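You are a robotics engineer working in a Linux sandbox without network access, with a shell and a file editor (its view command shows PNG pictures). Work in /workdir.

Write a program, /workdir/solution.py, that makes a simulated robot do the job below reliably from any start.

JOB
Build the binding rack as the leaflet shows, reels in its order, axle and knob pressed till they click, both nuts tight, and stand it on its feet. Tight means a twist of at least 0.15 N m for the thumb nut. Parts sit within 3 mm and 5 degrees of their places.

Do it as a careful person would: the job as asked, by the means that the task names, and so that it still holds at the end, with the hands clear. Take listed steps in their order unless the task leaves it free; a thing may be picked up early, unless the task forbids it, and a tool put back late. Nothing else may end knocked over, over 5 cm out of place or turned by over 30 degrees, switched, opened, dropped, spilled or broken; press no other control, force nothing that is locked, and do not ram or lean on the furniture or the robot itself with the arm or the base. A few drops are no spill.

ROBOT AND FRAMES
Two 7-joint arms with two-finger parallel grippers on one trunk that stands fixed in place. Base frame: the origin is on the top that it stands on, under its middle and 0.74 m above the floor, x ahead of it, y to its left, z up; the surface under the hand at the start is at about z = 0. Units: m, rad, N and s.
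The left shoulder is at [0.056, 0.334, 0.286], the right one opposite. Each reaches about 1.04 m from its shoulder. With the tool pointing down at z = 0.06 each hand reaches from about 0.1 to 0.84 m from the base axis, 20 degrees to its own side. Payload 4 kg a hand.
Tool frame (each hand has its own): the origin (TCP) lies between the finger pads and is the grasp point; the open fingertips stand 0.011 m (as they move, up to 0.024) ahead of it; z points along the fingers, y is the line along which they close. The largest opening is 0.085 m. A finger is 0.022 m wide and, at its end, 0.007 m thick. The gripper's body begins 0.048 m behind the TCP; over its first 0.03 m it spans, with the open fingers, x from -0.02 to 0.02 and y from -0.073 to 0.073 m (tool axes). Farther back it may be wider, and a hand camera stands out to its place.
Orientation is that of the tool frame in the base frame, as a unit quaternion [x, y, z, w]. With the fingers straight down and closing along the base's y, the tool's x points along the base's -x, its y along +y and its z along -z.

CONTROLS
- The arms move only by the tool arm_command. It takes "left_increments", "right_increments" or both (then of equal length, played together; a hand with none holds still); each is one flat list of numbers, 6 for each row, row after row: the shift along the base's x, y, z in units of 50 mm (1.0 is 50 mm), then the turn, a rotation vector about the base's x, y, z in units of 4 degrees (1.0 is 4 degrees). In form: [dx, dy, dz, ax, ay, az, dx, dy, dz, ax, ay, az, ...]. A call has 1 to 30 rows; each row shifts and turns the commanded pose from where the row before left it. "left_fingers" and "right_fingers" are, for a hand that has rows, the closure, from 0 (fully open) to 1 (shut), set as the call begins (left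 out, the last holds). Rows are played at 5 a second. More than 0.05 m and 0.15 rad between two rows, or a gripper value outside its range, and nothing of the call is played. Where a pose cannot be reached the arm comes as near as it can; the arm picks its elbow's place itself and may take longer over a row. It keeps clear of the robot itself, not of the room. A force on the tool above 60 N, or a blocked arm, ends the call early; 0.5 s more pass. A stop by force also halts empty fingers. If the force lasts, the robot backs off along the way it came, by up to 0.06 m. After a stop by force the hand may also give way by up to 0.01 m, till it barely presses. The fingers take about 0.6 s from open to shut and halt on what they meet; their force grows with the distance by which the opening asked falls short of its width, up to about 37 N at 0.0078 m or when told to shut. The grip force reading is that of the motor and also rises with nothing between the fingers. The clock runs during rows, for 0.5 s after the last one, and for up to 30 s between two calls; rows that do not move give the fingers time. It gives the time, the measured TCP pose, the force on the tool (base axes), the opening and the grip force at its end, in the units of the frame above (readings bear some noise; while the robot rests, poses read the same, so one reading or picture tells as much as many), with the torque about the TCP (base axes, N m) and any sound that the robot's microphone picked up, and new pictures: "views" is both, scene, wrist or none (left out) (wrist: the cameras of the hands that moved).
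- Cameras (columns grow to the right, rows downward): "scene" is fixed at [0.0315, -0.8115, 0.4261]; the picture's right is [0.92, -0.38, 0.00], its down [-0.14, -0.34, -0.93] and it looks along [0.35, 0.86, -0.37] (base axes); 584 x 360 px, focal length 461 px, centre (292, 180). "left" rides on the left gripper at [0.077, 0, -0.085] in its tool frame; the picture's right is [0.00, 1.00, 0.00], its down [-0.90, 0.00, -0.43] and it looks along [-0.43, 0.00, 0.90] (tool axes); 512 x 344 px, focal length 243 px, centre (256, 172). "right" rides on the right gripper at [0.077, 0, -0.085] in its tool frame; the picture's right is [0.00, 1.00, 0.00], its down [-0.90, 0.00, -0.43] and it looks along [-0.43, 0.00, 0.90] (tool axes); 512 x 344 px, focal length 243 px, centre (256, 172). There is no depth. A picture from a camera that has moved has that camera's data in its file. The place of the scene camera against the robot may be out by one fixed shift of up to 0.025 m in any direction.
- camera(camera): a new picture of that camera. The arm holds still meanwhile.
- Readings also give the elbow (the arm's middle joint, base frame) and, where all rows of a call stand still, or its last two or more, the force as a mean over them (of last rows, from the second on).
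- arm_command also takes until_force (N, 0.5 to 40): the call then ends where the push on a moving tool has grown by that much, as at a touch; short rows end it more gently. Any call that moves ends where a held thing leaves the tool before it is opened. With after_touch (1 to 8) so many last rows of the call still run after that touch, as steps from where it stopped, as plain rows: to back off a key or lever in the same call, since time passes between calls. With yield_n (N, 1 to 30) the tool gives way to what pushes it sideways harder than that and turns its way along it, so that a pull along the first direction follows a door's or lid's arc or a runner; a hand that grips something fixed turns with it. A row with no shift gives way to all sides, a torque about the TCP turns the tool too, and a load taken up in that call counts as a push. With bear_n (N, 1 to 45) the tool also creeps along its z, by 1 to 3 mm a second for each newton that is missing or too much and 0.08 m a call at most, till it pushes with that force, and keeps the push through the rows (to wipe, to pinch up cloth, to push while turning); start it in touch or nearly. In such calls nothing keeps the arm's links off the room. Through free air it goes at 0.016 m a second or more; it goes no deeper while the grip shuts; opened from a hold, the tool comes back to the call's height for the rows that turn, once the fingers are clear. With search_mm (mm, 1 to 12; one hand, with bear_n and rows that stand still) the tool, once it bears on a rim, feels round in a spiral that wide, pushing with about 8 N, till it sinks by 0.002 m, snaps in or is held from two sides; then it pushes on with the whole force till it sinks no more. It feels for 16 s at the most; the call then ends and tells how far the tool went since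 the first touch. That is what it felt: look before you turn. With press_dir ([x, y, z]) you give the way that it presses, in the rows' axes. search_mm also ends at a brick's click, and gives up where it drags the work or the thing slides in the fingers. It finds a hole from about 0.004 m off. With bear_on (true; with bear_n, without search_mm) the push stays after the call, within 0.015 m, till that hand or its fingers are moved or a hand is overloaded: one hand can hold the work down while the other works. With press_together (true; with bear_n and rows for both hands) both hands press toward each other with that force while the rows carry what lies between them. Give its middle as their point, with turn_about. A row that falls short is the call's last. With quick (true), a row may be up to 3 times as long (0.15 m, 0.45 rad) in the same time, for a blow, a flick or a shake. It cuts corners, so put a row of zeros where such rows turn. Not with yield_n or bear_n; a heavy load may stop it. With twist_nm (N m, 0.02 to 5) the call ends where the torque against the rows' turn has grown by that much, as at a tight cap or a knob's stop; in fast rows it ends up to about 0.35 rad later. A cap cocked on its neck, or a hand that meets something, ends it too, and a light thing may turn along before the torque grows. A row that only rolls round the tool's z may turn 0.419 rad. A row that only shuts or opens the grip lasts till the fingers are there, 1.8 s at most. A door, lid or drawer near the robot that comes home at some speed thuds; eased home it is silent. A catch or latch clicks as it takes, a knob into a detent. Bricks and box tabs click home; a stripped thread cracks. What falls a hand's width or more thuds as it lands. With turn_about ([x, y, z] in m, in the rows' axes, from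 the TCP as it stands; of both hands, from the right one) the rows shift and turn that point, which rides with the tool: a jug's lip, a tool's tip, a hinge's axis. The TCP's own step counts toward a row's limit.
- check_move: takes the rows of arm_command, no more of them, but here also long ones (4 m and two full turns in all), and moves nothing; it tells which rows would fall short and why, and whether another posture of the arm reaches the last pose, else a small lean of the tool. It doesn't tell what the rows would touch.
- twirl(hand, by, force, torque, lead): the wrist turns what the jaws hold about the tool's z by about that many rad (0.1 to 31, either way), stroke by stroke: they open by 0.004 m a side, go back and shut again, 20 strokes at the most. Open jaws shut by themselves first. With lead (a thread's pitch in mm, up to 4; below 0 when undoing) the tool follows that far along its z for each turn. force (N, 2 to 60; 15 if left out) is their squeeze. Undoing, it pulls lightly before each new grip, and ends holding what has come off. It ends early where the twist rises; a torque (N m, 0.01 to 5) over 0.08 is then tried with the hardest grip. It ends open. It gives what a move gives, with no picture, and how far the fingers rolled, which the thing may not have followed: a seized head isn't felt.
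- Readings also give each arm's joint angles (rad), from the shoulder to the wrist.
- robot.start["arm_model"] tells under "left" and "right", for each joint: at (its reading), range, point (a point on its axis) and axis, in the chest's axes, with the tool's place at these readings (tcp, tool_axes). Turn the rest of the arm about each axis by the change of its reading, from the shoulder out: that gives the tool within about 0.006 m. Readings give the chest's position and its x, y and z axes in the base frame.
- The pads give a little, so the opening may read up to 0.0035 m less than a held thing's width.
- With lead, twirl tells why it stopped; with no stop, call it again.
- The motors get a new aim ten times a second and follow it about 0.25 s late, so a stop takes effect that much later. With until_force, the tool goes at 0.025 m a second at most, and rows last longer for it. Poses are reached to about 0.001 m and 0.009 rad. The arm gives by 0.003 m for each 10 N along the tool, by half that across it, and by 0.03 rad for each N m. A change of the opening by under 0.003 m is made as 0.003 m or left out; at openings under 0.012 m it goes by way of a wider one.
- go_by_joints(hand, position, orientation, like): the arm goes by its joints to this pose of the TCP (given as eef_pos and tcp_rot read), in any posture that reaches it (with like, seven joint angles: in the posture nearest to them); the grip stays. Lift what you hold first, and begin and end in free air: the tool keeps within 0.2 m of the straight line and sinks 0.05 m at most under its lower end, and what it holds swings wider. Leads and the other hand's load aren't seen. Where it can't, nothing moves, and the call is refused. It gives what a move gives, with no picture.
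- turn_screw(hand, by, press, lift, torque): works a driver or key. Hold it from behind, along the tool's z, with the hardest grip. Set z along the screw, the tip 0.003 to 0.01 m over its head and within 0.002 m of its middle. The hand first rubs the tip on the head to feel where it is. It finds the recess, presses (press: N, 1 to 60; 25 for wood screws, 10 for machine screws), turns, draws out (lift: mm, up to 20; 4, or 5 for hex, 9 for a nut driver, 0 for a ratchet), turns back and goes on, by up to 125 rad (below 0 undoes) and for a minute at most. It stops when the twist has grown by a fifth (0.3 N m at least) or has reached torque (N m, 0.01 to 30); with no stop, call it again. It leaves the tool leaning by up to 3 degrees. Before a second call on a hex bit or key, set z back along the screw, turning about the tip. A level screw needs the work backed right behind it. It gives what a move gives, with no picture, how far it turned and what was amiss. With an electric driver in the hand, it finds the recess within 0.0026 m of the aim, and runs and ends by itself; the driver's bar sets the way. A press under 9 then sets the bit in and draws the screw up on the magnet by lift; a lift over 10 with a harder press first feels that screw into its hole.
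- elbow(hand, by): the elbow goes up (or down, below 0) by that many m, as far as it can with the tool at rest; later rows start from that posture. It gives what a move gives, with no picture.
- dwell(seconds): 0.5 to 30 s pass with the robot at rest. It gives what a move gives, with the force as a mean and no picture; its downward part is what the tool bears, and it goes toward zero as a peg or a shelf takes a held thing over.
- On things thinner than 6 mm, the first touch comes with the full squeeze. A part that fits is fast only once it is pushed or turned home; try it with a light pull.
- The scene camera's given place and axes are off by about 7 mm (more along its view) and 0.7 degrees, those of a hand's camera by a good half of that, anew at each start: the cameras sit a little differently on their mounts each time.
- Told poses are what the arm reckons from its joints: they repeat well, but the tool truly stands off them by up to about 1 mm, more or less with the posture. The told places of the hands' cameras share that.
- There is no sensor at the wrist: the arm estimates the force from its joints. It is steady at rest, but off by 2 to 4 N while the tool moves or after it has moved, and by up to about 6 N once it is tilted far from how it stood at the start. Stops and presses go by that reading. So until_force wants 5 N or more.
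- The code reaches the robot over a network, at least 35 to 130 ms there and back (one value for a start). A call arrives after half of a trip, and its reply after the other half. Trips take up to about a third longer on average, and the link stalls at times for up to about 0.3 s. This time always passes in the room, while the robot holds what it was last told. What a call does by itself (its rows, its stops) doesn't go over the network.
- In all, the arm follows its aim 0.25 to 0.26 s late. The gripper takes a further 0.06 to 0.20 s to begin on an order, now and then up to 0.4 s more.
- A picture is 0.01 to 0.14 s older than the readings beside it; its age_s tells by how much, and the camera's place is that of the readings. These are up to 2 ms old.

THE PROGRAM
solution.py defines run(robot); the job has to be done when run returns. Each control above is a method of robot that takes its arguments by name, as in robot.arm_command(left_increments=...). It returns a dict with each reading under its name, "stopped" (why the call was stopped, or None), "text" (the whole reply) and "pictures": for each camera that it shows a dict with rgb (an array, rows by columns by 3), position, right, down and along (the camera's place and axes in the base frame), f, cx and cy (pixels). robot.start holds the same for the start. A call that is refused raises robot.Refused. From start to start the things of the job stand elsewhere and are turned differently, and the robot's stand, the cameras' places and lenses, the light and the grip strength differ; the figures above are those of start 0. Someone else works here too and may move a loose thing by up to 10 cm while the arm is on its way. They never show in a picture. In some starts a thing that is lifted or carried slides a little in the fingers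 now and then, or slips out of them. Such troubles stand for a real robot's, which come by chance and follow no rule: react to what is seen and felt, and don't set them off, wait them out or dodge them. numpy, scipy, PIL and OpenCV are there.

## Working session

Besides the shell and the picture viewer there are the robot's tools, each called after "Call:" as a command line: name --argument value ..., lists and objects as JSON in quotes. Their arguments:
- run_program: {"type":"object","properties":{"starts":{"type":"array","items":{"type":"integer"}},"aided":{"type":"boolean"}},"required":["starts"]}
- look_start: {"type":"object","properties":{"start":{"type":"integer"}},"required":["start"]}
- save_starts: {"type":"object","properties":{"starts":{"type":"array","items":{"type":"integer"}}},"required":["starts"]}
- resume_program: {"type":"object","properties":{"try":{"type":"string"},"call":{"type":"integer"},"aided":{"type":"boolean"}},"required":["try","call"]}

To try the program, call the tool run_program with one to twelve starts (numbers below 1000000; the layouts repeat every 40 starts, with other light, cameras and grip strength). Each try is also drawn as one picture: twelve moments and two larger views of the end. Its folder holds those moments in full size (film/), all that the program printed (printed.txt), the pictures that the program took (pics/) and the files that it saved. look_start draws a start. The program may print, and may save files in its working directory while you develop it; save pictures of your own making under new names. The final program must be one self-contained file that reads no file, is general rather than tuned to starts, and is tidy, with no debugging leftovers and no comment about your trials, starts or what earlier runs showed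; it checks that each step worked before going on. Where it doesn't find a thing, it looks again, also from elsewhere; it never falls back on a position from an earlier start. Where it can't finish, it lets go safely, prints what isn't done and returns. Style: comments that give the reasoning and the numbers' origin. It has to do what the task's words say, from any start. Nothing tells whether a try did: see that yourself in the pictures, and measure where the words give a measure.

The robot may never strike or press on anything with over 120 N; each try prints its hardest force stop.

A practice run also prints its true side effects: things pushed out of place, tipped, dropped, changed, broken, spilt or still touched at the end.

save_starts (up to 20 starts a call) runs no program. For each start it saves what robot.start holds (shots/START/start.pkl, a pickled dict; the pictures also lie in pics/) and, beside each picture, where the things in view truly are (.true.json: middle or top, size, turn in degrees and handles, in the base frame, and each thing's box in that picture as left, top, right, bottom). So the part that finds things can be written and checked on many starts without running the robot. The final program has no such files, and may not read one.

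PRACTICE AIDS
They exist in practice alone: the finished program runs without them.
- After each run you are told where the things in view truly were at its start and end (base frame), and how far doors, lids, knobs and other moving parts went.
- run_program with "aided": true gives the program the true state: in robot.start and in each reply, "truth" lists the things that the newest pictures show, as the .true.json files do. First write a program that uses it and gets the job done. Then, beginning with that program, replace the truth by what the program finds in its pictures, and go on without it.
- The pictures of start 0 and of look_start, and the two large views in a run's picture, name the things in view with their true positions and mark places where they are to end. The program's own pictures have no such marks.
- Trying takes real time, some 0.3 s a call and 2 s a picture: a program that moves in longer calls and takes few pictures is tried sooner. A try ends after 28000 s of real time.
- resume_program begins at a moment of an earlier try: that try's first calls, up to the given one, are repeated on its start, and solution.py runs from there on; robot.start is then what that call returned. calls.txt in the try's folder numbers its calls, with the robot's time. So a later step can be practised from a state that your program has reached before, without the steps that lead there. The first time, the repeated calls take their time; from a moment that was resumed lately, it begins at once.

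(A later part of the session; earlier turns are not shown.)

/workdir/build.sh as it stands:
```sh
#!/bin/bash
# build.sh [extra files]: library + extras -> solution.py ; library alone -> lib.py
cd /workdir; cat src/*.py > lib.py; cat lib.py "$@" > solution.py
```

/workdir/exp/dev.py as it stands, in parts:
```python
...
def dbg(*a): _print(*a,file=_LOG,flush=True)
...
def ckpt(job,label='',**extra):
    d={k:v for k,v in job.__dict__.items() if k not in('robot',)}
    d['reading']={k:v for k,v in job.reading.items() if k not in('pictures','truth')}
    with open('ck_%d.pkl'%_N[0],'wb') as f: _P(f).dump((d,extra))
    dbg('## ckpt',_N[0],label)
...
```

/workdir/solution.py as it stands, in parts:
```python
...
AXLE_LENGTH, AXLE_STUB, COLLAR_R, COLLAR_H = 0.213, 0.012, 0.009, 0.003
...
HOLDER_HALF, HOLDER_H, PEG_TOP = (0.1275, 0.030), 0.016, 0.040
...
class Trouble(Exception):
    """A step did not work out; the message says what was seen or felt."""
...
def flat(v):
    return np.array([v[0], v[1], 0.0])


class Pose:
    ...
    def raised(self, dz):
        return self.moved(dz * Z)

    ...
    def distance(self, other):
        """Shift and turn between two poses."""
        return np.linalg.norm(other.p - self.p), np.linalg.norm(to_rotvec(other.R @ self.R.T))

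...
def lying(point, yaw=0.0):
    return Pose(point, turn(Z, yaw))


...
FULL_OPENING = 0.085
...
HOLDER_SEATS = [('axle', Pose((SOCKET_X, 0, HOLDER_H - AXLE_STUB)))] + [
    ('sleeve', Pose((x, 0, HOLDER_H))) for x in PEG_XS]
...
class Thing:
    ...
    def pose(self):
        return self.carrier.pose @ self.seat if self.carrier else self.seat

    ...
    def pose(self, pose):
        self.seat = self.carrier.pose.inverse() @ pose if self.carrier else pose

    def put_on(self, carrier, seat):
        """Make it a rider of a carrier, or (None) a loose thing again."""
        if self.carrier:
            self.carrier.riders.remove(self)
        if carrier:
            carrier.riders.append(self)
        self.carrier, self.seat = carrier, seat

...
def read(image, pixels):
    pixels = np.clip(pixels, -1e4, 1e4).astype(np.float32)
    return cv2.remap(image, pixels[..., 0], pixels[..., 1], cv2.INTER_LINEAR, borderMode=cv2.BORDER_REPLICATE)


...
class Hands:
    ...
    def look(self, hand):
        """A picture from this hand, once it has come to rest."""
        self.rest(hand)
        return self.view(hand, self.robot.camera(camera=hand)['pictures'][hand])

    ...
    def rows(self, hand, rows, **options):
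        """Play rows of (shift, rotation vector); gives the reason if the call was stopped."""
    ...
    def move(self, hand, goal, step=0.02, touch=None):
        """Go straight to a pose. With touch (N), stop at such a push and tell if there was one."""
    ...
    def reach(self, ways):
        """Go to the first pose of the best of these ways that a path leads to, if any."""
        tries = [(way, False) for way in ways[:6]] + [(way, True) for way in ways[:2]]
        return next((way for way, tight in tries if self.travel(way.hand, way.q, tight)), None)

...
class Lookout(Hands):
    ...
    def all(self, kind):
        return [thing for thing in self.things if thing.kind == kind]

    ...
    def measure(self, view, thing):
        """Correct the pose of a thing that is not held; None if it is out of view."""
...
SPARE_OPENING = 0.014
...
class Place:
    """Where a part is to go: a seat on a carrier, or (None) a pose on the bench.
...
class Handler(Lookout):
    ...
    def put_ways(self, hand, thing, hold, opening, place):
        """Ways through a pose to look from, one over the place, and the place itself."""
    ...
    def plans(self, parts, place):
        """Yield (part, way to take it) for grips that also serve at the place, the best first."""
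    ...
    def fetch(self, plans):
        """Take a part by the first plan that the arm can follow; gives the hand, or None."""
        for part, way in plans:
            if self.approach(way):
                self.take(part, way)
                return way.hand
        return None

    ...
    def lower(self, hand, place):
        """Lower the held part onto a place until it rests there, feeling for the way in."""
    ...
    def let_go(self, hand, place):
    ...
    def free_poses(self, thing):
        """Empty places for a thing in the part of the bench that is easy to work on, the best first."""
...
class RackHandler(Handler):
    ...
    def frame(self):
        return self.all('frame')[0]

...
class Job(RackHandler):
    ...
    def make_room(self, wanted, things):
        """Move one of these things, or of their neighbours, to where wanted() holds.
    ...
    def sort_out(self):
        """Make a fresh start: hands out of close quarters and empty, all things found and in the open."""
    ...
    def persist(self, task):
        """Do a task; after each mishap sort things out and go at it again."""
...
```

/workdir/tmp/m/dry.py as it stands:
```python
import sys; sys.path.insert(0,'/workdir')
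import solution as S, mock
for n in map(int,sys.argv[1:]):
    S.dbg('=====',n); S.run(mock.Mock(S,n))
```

```bash
cd /workdir && ./build.sh && (timeout 560 ./py tmp/dry.py 0 3 7 11 > tmp/d1.txt 2>&1 & timeout 560 ./py tmp/dry.py 1007 1021 1003 > tmp/d2.txt 2>&1; wait; cat tmp/d1.txt tmp/d2.txt)
```

```text
0 OK cpu 38 t 515 ax:l0/0.3 sp:r38/0.2 re:r38/0.4 sp:r38/0.2 re:r38/0.2 sp:r38/0.3 re:r38/0.3 sp:r38/0.4 re:r38/0.4 sp:r38/0.5 sl:l38/0.3 sl:l38/0.1 sl:l38/0.1 sl:l38/0.1 ch:l25/0.2 nu:l0/0.5 RACK:l55/0.4[3]@0.26,0.07,92 turn r 4.5 nu:l38/0.2 RACK:r55/0.3[3]@0.26,0.07,92 turn l 4.5 kn:r0/0.4 ROOM(frame RACK:l20/0.3[7]@0.26,0.07,92 14s) RACK:l68/1.2[9]@0.30,0.07,-45
3 OK cpu 23 t 481 ax:l0/0.2 sp:l38/0.6 re:l38/0.5 sp:l38/0.5 re:l38/1.1 sp:l38/0.5 re:l38/0.3 sp:l38/0.8 re:l38/0.4 sp:l38/1.3 sl:l38/0.2 sl:l38/0.2 sl:l38/0.2 sl:l38/0.2 ch:l25/0.3 nu:l0/0.5 RACK:l55/0.4[3]@0.34,0.19,-8 turn r 4.5 nu:l38/0.2 RACK:l68/0.2[3]@0.34,0.19,-8 turn r 4.5 kn:l0/1.2 RACK:l68/0.8[9]@0.34,0.19,-8
7 OK cpu 50 t 561 ROOM(frame RACK:r-20/0.4[7]@0.29,0.05,-90 10s) ax:l0/0.1 sp:r38/0.2 re:r38/0.2 sp:r38/0.7 re:r38/0.1 sp:l38/0.7 re:l-60/3.0 sp:l38/1.4 re:r38/0.3 sp:l38/1.1 sl:l38/0.6 sl:l38/0.1 sl:l38/0.2 sl:l38/0.2 ch:l-25/1.3 nu:l0/0.4 RACK:r68/0.3[3]@0.30,0.03,-135 turn l 4.5 nu:l38/1.0 RACK:l55/0.2[3]@0.30,0.03,-135 turn r 4.5 kn:r0/0.7 ROOM(frame RACK:l20/0.2[7]@0.30,0.03,-135 16s) RACK:l55/1.3[9]@0.20,0.02,-180
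Traceback (most recent call last):
  File "/workdir/tmp/dry.py", line 37, in <module>
    J=world(s,Dry); J.log=[]; c=time.process_time()
  File "/workdir/off.py", line 73, in world
    if s<1000: return _world(s,cls)
                      ~~~~~~^^^^^^^
  File "/workdir/off.py", line 36, in world
    c,T=pickle.load(open('/workdir/tmp/worlds.pkl','rb'))[s]
        ~~~~~~~~~~~~~~~~~~~~~~~~~~~~~~~~~~~~~~~~~~~~~~~~~^^^
KeyError: 11
1007 OK cpu 59 t 512 ax:l0/0.3 sp:r38/0.2 re:r38/0.2 sp:r38/0.1 re:r38/0.1 sp:r38/0.6 re:r38/0.2 sp:r38/0.8 re:r18/1.3 ROOM(spacer RESCUE( sp:l30/1.5 found True) 23s) sp:l0/0.2 sl:l38/0.1 sl:l38/0.1 sl:l38/0.1 sl:l38/0.1 ch:l25/0.9 nu:l0/0.6 RACK:r68/0.7[3]@0.27,0.01,-179 turn l 4.5 nu:l38/0.2 RACK:r55/0.3[3]@0.27,0.01,-179 turn l 4.5 kn:r0/0.4 ROOM(frame RACK:r0/0.2[7]@0.27,0.01,-179 7s) RACK:r68/1.6[9]@0.34,-0.02,-135
1021 OK cpu 56 t 591 ROOM(frame RACK:l-20/0.5[7]@0.46,0.00,-78 9s) ax:l0/0.2 sp:r38/0.2 re:r38/0.8 sp:r38/0.4 re:l38/0.3 sp:l38/0.2 re:r38/0.2 sp:l38/0.4 re:r38/0.2 sp:r0/1.0 sl:l38/0.2 sl:l38/0.2 sl:l38/0.2 sl:l38/0.2 ch:l25/0.4 nu:l0/0.4 RACK:r55/0.2[3]@0.38,0.02,-45 turn l 4.5 ROOM(nut RESCUE( nu:l-50/3.9 found True) 17s) nu:l0/0.4 RACK:l68/0.5[3]@0.38,0.02,-45 turn r 4.5 kn:r0/0.3 ROOM(frame RACK:r-20/0.2[7]@0.38,0.02,-45 5s) RACK:l68/0.9[9]@0.34,0.07,-45
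1003 OK cpu 28 t 543 ax:l0/0.2 sp:l38/0.8 re:l38/0.5 sp:l38/0.9 re:l38/1.3 sp:l38/1.0 re:l38/0.9 sp:l38/1.1 re:l38/0.9 sp:r0/0.4 sl:l38/0.2 sl:l38/0.4 sl:l0/0.2 sl:l0/0.1 ch:l25/0.6 nu:l0/0.7 RACK:l55/0.4[3]@0.35,0.09,-14 turn r 4.5 nu:l38/0.1 RACK:l68/0.3[3]@0.35,0.09,-14 turn r 4.5 kn:r0/0.2 ROOM(frame RACK:r-20/0.2[7]@0.35,0.09,-14 5s) RACK:l68/1.2[9]@0.34,0.07,-45
```

```bash
cd /workdir && ls exp runs | head -80 && cat tmp/sr.py tmp/sv.py
```

```text
exp:
base.py
cal.py
dev.py
e1.py
e2.py
e20.py
e21.py
e22.py
e3.py
e30.py
e4.py
e5.py
e6.py
kin.py
nut.py
x.py
x1.py

runs:
002_start1
004_start0
005_start0
006_start0
007_start0
008_start0
009_start0
009_start10
010_start1
010_start12
010_start13
010_start14
010_start17
010_start2
010_start22
010_start3
010_start4
010_start6
010_start7
010_start9
011_start0
012_start0
013_start0
014_start0
015_start0
016_start0
017_start0
017_start1
017_start14
017_start2
017_start3
017_start4
018_start2
019_start2
020_start2
021_start2
022_start2
023_start2
024_start2
025_start1
025_start10
025_start11
025_start12
025_start14
025_start3
025_start4
025_start5
025_start6
025_start7
025_start8
025_start9
026_start0
026_start1
026_start11
026_start12
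026_start14
026_start2
026_start3
026_start5
026_start6
"""Replay every search of some runs offline."""
from off import *
import sys
NAME={v:k for k,v in KIND.items()}
def searches(d):
    V,_=views_of(d,True); groups=[]; prev=None
    for v in V:
        if 'searches' in v.rec['stack']:
            lost=tuple(i for i,t in enumerate(v.rec['things']) if t[4])
            if prev is None or len(groups[-1])==3 and 'look_round' in v.rec['stack']: groups.append([])
            groups[-1].append(v); prev=v
        else: prev=None
    return groups
def setup(g):
    r=g[-1].rec
    T=[Thing(k,Pose(p,R),n.split()[0] if k=='reel' else None) for k,n,p,R,l in r['things']]
    for t,x in zip(T,r['things']): t.lost=x[4]
    for t,c in zip(T,r.get('carriers',[])):
        if c is not None and not t.lost: t.put_on(T[c],T[c].pose.inverse()@t.pose)
    lost=[t for t in T if t.lost]
    if not lost: return None
    t=lost[0]; known=[x for x in T if not x.lost and x.carrier is not t]
    corner=r.get('corner'); corner=np.array([0.75,0.6]) if corner is None else corner
    low,high=corner-(BENCH_DEPTH,BENCH_WIDTH),corner-0.005
    pt=t.middle[:2].clip(low+0.05,high-0.05)
    dist=np.linalg.norm(g[0].camera.p-np.append(pt,0.02)); reach=0.17 if dist<0.45 else 0.4
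    return t,known,(pt-reach).clip(min=low),(pt+reach).clip(max=high)
def truth_of(g,t,known):
    c=[x for v in g for x in (v.rec['truth'] or []) if x['name']==NAME.get(t.kind)]
    same=[k for k in known if k.kind==t.kind]
    c=[x for x in c if all(np.linalg.norm(k.middle-x['centre'])>0.006 for k in same)]
    return c[0] if c else None
FIX=np.vstack([MAST]+[Arm(load(0),h).column for h in HANDS])
if __name__=='__main__':
  for d in sys.argv[1:]:
    for g in searches(d):
        s=setup(g)
        if not s or s[0].kind=='frame': continue
        t,known,low,high=s; tr=truth_of(g,t,known); c=time.process_time()
        S=Search(g,low,high,t,known,FIX); r=S.result()
        def show(p): 
            if p is None: return 'None'
            with supposing(t,p): return '%s tilt %.0f'%(((t.middle-tr['centre'])*1000).round(0) if tr else t.middle,np.degrees(np.arccos(np.clip(p.R[2,2],-1,1))))
        out='%s v%d %s true %s tilt %s -> %s %s'%(d.split('/')[-1],g[0].rec['n'],t.name,tr and tr['centre'],tr and tr['tilt'],show(r and r[0]),'ASKEW' if r and r[1] else '')
        out+=' cpu %.1f'%(time.process_time()-c)
        if os.environ.get('ANY') and S.masks:
            c=time.process_time(); a=S.best(S.anywhere(),ANYHOW); b=S.best(S.on_bench(),ON_BENCH); out+=' | bench %.2f any %.2f %s cpu %.1f'%(b[0],a[0],show(a[1]),time.process_time()-c)
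        print(out,flush=True)
from sr import *
# sv.py RUN n [x y z]: crops of one search's views about a point, with the found outline and the colour mask
def crops(d,n,pt=None,k=4,R=40):
    g=next(g for g in searches('runs/'+d) if g[0].rec['n']==n); t,known,low,high=setup(g); tr=truth_of(g,t,known)
    S=Search(g,low,high,t,known,FIX); r=S.result()
    if r: t.pose=r[0]
    pt=np.array(pt if pt else tr['centre'] if tr else t.middle); ims=[]; ms=[]
    for i,v in enumerate(g[:3]):
        u=v.project(pt).round().astype(int); im=draw(v,[t] if r else [],k,scene=known+[t])
        def cut(im): return np.pad(im,((R*k,R*k),(R*k,R*k),(0,0)))[max(0,u[1]*k):(u[1]+2*R)*k,max(0,u[0]*k):(u[0]+2*R)*k]
        ims.append(cut(im))
        ms.append(cut(cv2.resize(np.dstack([S.masks[i]*255]*3).astype(np.uint8),None,fx=k,fy=k)) if S.masks else ims[-1]*0)
    return [i if i.size else np.zeros((8,8,3),np.uint8) for i in ims+[None]*0]+[np.zeros((8,8,3),np.uint8)]*(3-len(ims))+[i if i.size else np.zeros((8,8,3),np.uint8) for i in ms]+[np.zeros((8,8,3),np.uint8)]*(3-len(ims))
if __name__=='__main__':
    ims=[]
    for a in sys.argv[1:]:
        d,n,*pt=a.split(','); ims+=crops(d,int(n),[float(x) for x in pt])
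    save('a',tile(ims,6))
```

```bash
cd /workdir && grep -h -E "PRINT|^real" runs/025_*/dev.txt | cut -c1-150 | head -70; sed -n 1,60p runs/025_start4/dev.txt | cut -c1-200
```

```text
PRINT Mishap: the purple reel is no longer where it was
PRINT The rack is built and stands on its feet.
real 5325 s, cpu 47 s
PRINT Mishap: the fingers did not close on the spacer
PRINT Mishap: the spacer cannot be taken as its seat requires
PRINT Mishap: the spacer cannot be taken as its seat requires
PRINT Mishap: the spacer cannot be taken as its seat requires
PRINT Mishap: the spacer cannot be taken as its seat requires
PRINT Mishap: the spacer cannot be taken as its seat requires
PRINT Mishap: the spacer cannot be taken as its seat requires
PRINT Mishap: the spacer cannot be taken as its seat requires
PRINT Mishap: the spacer cannot be taken as its seat requires
PRINT Stopped: that did not get better with more tries. Not done: spacer, reel, spacer, sleeve, sleeve, sleeve, sleeve, cheek, nut, nut, knob, standin
real 4916 s, cpu 2437 s
PRINT Mishap: the fingers did not close on the spacer
PRINT The rack is built and stands on its feet.
real 6458 s, cpu 43 s
PRINT Mishap: the fingers did not close on the spacer
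PRINT Mishap: the nut sticks before it is down
PRINT Mishap: the nut sticks before it is down
PRINT The rack is built and stands on its feet.
real 9276 s, cpu 76 s
PRINT The rack is built and stands on its feet.
real 3994 s, cpu 44 s
PRINT Mishap: the spacer is no longer where it was
PRINT Mishap: the red reel slipped out of the left hand
PRINT Mishap: the spacer slipped out of the left hand
PRINT Mishap: the cheek slipped out of the left hand
PRINT The rack is built and stands on its feet.
real 6273 s, cpu 38 s
PRINT Mishap: the spacer slipped out of the left hand
PRINT Mishap: the purple reel slipped out of the left hand
PRINT Mishap: the right arm found no way back
PRINT Mishap: the right arm found no way back
PRINT Mishap: the right arm found no way back
PRINT Mishap: the right arm found no way back
PRINT Mishap: the right arm found no way back
PRINT Mishap: the right arm found no way back
PRINT Mishap: the right arm found no way back
PRINT Mishap: the right arm found no way back
PRINT Stopped: that did not get better with more tries. Not done: spacer, sleeve, sleeve, sleeve, sleeve, cheek, nut, nut, knob, standing the rack up
real 777 s, cpu 36 s
PRINT Mishap: the sleeve does not go onto its place
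PRINT Mishap: the sleeve does not go onto its place
PRINT Mishap: the frame is no longer where it was
PRINT The rack is built and stands on its feet.
real 4747 s, cpu 48 s
PRINT The rack is built and stands on its feet.
real 5915 s, cpu 35 s
PRINT Mishap: the frame is no longer where it was
PRINT Mishap: the frame is no longer where it was
PRINT Mishap: the frame is no longer where it was
PRINT Mishap: the frame is no longer where it was
PRINT Mishap: the frame is no longer where it was
PRINT Mishap: the nut sticks before it is down
PRINT The rack is built and stands on its feet.
real 7925 s, cpu 68 s
PRINT Mishap: the teal reel is no longer where it was
PRINT Mishap: the nut sticks before it is down
PRINT The rack is built and stands on its feet.
real 6036 s, cpu 37 s
PRINT Mishap: the spacer does not go onto its place
PRINT The rack is built and stands on its feet.
real 5152 s, cpu 43 s
  1 t14 r9 go_by r   [ 0.4203 -0.0472  0.3839] F [ 3.1  3.4 -0.9] w 0.0852 dq 0.01 
  4 t20 r14 go_by r   [ 0.3273 -0.15    0.3843] F [ 1.8  4.5 -0.6] w 0.0852 dq 0.15 
  7 t27 r20 go_by r   [ 0.3    -0.3026  0.3846] F [ 2.6  4.1 -0.1] w 0.0852 dq 0.01 
  10 t39 r28 go_by r   [ 0.3754 -0.3544  0.3847] F [ 2.6  2.8 -0.4] w 0.0852 dq 0.09 
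  13 t42 r31 go_by l   [0.3295 0.1471 0.3848] F [ 0.2  0.1 -0.9] w 0.0852 dq 0.01 
  16 t49 r36 go_by l   [0.2774 0.2197 0.3838] F [-0.9 -1.5 -0.5] w 0.0852 dq 0.01 
  19 t56 r41 go_by l   [0.4798 0.2125 0.3836] F [-0.8  0.3  0. ] w 0.0852 dq 0.07 
  22 t59 r44 go_by l   [0.3034 0.3966 0.384 ] F [ 0.7 -0.2 -0.6] w 0.0852 dq 0.05 
    screw_plans -> [(np.float64(1.21), 'right', 4.5), (np.float64(1.6), 'left', 4.5), (np.float64(1.62), 'left', 4.5), (np.float64(2.18), 'left', 4.5)] cpu 1
    screw_plans -> [(np.float64(1.16), 'right', 4.5), (np.float64(1.6), 'left', 4.5), (np.float64(1.63), 'left', 4.5), (np.float64(2.18), 'left', 4.5)] cpu 2
## ckpt 24 step 0
  25 t74 r85 go_by r   [ 0.2368 -0.5071  0.4505] F [ 2.1  2.  -0.5] w 0.0852 dq 0.01 
  26 t76 r86 arm_c l 1 {'left_fingers': 0.72} [0.3042 0.3964 0.3839] F [ 0.4 -0.3 -0.7] w 0.0244  
  27 t79 r88 go_by l   [0.521  0.4946 0.3012] F [ 0.6  0.2 -2.4] w 0.0244 dq 0.00 
== take axle [0.5213 0.4941 0.004 ] left lean 0 side -37 cost 0.13
    measure v29 axle True 50/0.84 50/0.84 50/0.86 moved [ 1.  -0.5 -0. ] turn [-0.  0. -0.] est-true [ 1.3 -0.5  0.5] tilt 0
  30 t81 r90 arm_c l 7  [0.5227 0.4936 0.2167] F [-0.4 -1.5 -0.2] w 0.0244  
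    measure v32 axle True 50/0.84 50/0.84 50/0.84 moved [-0.2 -0.3 -0. ] turn [ 0.  0. -0.] est-true [ 1.  -0.7  0.5] tilt 0
  33 t84 r92 arm_c l 4  [0.5219 0.4929 0.1834] F [0.2 0.9 0.6] w 0.0244  
  34 t85 r95 arm_c l 5 {'until_force': 10.0} [0.5221 0.4931 0.1719] F [ 0.   1.  -0.9] w 0.0244  
  35 t86 r96 arm_c l 3  [0.5222 0.4931 0.1722] F [ 0.2  0.9 -0.7] w 0.0244  
  37 t88 r98 arm_c l 1 {'left_fingers': 1.0} [0.522  0.494  0.1723] F [-1.1 -0.5  0.1] w 0.01  
  38 t90 r100 arm_c l 6  [0.5216 0.494  0.2161] F [ 0.   1.7 -1.8] w 0.01  
  39 t92 r102 arm_c l 7  [0.5211 0.4933 0.3022] F [ 0.5 -0.3 -1.9] w 0.01  
## ckpt 39 lower 0
  40 t94 r104 go_by l   [0.4818 0.3111 0.2948] F [ 1.2  0.  -3.2] w 0.01 dq 0.01 
  41 t96 r106 go_by l   [0.3801 0.1719 0.2191] F [ 0.3  0.  -0.6] w 0.01 dq 0.01 
    measure_hold v43 axle None 35/0.94 35/0.60 35/0.57 35/0.94 35/0.51 35/0.54 moved [0.2 0.9 0.1] turn [ 0.7 -0.1 -0. ] est-true [ 0.1 -1.3  0.4] tilt 0
    measure v43 frame True 102/0.94 102/0.94 102/0.94 moved [ 0.1  0.1 -0. ] turn [ 0.  -0.   0.1] est-true [-0.3  0.8  0.5] tilt 0 dyaw 0.1
  44 t98 r109 arm_c l 4  [0.3791 0.1725 0.1944] F [ 1.5 -1.5 -0.6] w 0.01  
  45 t99 r110 arm_c l 3  [0.3806 0.173  0.1873] F [-0.3  0.3 -1.1] w 0.01  
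  47 t101 r112 arm_c l 7 {'until_force': 7.0} [0.3802 0.1725 0.1715] F [-1.8  0.3  0.4] w 0.01  ["stopped in row 6 (left hand): the force on the tool changed by as much as was asked; the commanded pos
    lower -> axle off seat [-0.2  0.1  1.3] cpu 0
  48 t102 r114 arm_c l 2  [0.3805 0.1723 0.1714] F [-2.2  0.4  4.3] w 0.01  
  49 t103 r115 arm_c l 2  [0.381  0.1721 0.1714] F [-1.9  0.7  8.4] w 0.01  
  50 t104 r116 arm_c l 2  [0.3809 0.1723 0.1714] F [-2.3 -0.6 12.7] w 0.01  
  51 t105 r118 arm_c l 2  [0.3813 0.1724 0.1713] F [-2.8 -0.4 17. ] w 0.01  
  52 t106 r119 arm_c l 2  [0.3817 0.1725 0.1711] F [-2.7 -0.2 19.2] w 0.01  
  53 t107 r120 arm_c l 2  [0.3804 0.1714 0.1702] F [-3.4  0.  20.7] w 0.01  ['heard: snap']
  54 t108 r122 arm_c l 5  [0.3802 0.1725 0.1702] F [ 1.7 -2.3 -1.5] w 0.01  
  55 t110 r123 arm_c l 1 {'left_fingers': 0.72} [0.3803 0.1725 0.1702] F [ 1.2 -1.5 -1.7] w 0.0237  
  56 t111 r124 arm_c l 5  [0.3799 0.1728 0.1944] F [-0.9  0.2 -0.4] w 0.0237  
  57 t112 r125 arm_c l 4  [0.3804 0.1722 0.2192] F [-0.2 -0.1 -2.8] w 0.0237  
## ckpt 57 step 1
  58 t115 r128 arm_c l 1 {'left_fingers': 0.56} [0.3805 0.1722 0.2191] F [-0.2  0.  -2.9] w 0.0376  
  59 t116 r129 go_by l   [0.3699 0.1066 0.3114] F [ 0.9 -0.1 -2.8] w 0.0376 dq 0.01 
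  60 t119 r130 go_by l   [0.2156 0.0049 0.1575] F [0.6 0.1 2. ] w 0.0376 dq 0.04 
== take spacer [ 0.2156  0.0437 -0.    ] left lean 38 side -90 cost 0.23
    measure v62 spacer True 25/1.00 25/1.00 25/1.00 moved [-0.5  0.1  0. ] turn [-0. -0. -0.] est-true [ 0.1  0.8 -0. ] tilt 0
  63 t122 r133 arm_c l 7  [0.2143 0.0355 0.0729] F [-1.4 -0.3  1.5] w 0.0376  
    measure v65 spacer True 25/1.00 25/1.00 25/1.00 moved [-0.  -0.1  0. ] turn [-0. -0.  0.] est-true [ 0.1  0.7 -0. ] tilt 0
  66 t124 r135 arm_c l 4  [0.2147 0.0356 0.0397] F [0.2 0.8 1. ] w 0.0376  
  67 t125 r136 arm_c l 5 {'until_force': 10.0} [0.2155 0.0351 0.028 ] F [0.3 0.1 1.7] w 0.0376  
  68 t127 r137 arm_c l 3  [0.2154 0.0351 0.0281] F [-0.5 -0.9  1. ] w 0.0376  
  70 t128 r138 arm_c l 1 {'left_fingers': 1.0} [0.2154 0.0351 0.028 ] F [-0.4 -0.9  1.1] w 0.0224  
  71 t130 r141 arm_c l 6  [0.2155 0.0355 0.0728] F [-1.4  0.6  0.3] w 0.0224  
  72 t132 r143 arm_c l 7  [0.2151 0.004  0.1579] F [-0.6  1.9 -0.4] w 0.0224  
## ckpt 72 lower 1
  73 t135 r146 go_by l   [0.2561 0.0908 0.2799] F [ 0.1 -1.  -2.4] w 0.0224 dq 0.01 
  74 t138 r151 go_by l   [0.3933 0.2534 0.2801] F [ 2.9  0.7 -1.3] w 0.0224 dq 0.01 
```

```bash
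cd /workdir && cat > exp/drop.py <<'E'

# ---- experiment: let parts fall on purpose, and recover them
TRIES=5
def _build(self):
    rng=np.random.default_rng(int(abs(self.frame.pose.p[0])*1e5))
    if rng.random()<0.5:
        for _ in range(3): self.persist(self.step)
    gone=[]
    for cycle in range(14):
        if _tm.time()-_T0>2300: break
        kind=rng.choice(['spacer','reel','sleeve','nut','knob','cheek','axle'],p=[.25,.17,.25,.15,.08,.05,.05])
        c=[t for t in self.all(kind) if t.carrier is not self.frame]
        if not c: continue
        part=c[rng.integers(len(c))]
        dbg('#### cycle',cycle,part.name)
        try:
            self.sort_out()
            hand=self.fetch(self.plans([part],Place(None,self.free_poses(part)[0].raised(0.05))))
            if not hand: dbg('#### no plan'); continue
            way=None
            for _ in range(12):
                near=[t for t in self.things if t is not part and t.carrier is None and t.kind!='leaflet']
                o=self.frame if rng.random()<0.45 else near[rng.integers(len(near))]
                xy=flat(o.middle)+flat(rng.normal(0,0.035,3))
                z=0.23 if o is self.frame else rng.uniform(0.07,0.2)
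                ways=self.put_ways(hand,part,self.hold[hand],part.gripped+SPARE_OPENING,Place(None,lying(xy+z*Z,rng.uniform(0,6))))
                way=self.reach(ways)
                if way: break
            if way: self.move(hand,way.poses[1]); self.move(hand,way.poses[2])
            dbg('#### drop',part.name,'over',o.name,part.middle)
            self.rows(hand,[[*flat(rng.normal(0,0.004,3)),0,0,0]]*2,**{hand+'_fingers':float(np.clip(1-(part.gripped+0.012)/FULL_OPENING,0,1))})
            self.held[hand]=None; part.lost=True
            ckpt(self,'dropped',part=part)
            def task():
                if part.kind=='axle': place=Place(self.all('holder')[0],HOLDER_SEATS[0][1],AXLE_STUB,0.006); plans=lambda: self.plans([part],place)
                else: place=Place(None,self.free_poses(part)[0]); plans=lambda: self.plans([part],place)
                if part.kind=='sleeve':
                    holder=self.all('holder')[0]
                    seats=[s for f,s in HOLDER_SEATS if f=='sleeve' and all(r.seat.distance(s)[0]>0.01 for r in holder.riders)]
                    if part.carrier is holder: return
                    place=Place(holder,seats[0],PEG_TOP-HOLDER_H,0.006)
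                if part.kind=='axle' and part.carrier: return
                for _ in range(4):
                    if h:=self.fetch(plans()):
                        self.lower(h,place); self.let_go(h,place); self.measure(self.look(h),part); return
                    self.make_room(lambda: any(plans()),[part])
                raise Trouble('cannot be taken')
            self.persist(task)
            dbg('#### OK',part.name)
        except (Trouble,self.robot.Refused) as e:
            dbg('#### FAILED',part.name,e)
            if any(self.held.values()): break
            for t in [t for t in self.things if t.lost]:
                if t.kind in ('frame','holder'): return
                t.put_on(None,t.pose); self.things.remove(t)
            for t in self.things: t.askew=False
            self.floor=0.0
Job.build=_build
E
./build.sh exp/dev.py exp/drop.py && python -c "import ast;ast.parse(open('solution.py').read())"
```

```text
(no output)
```

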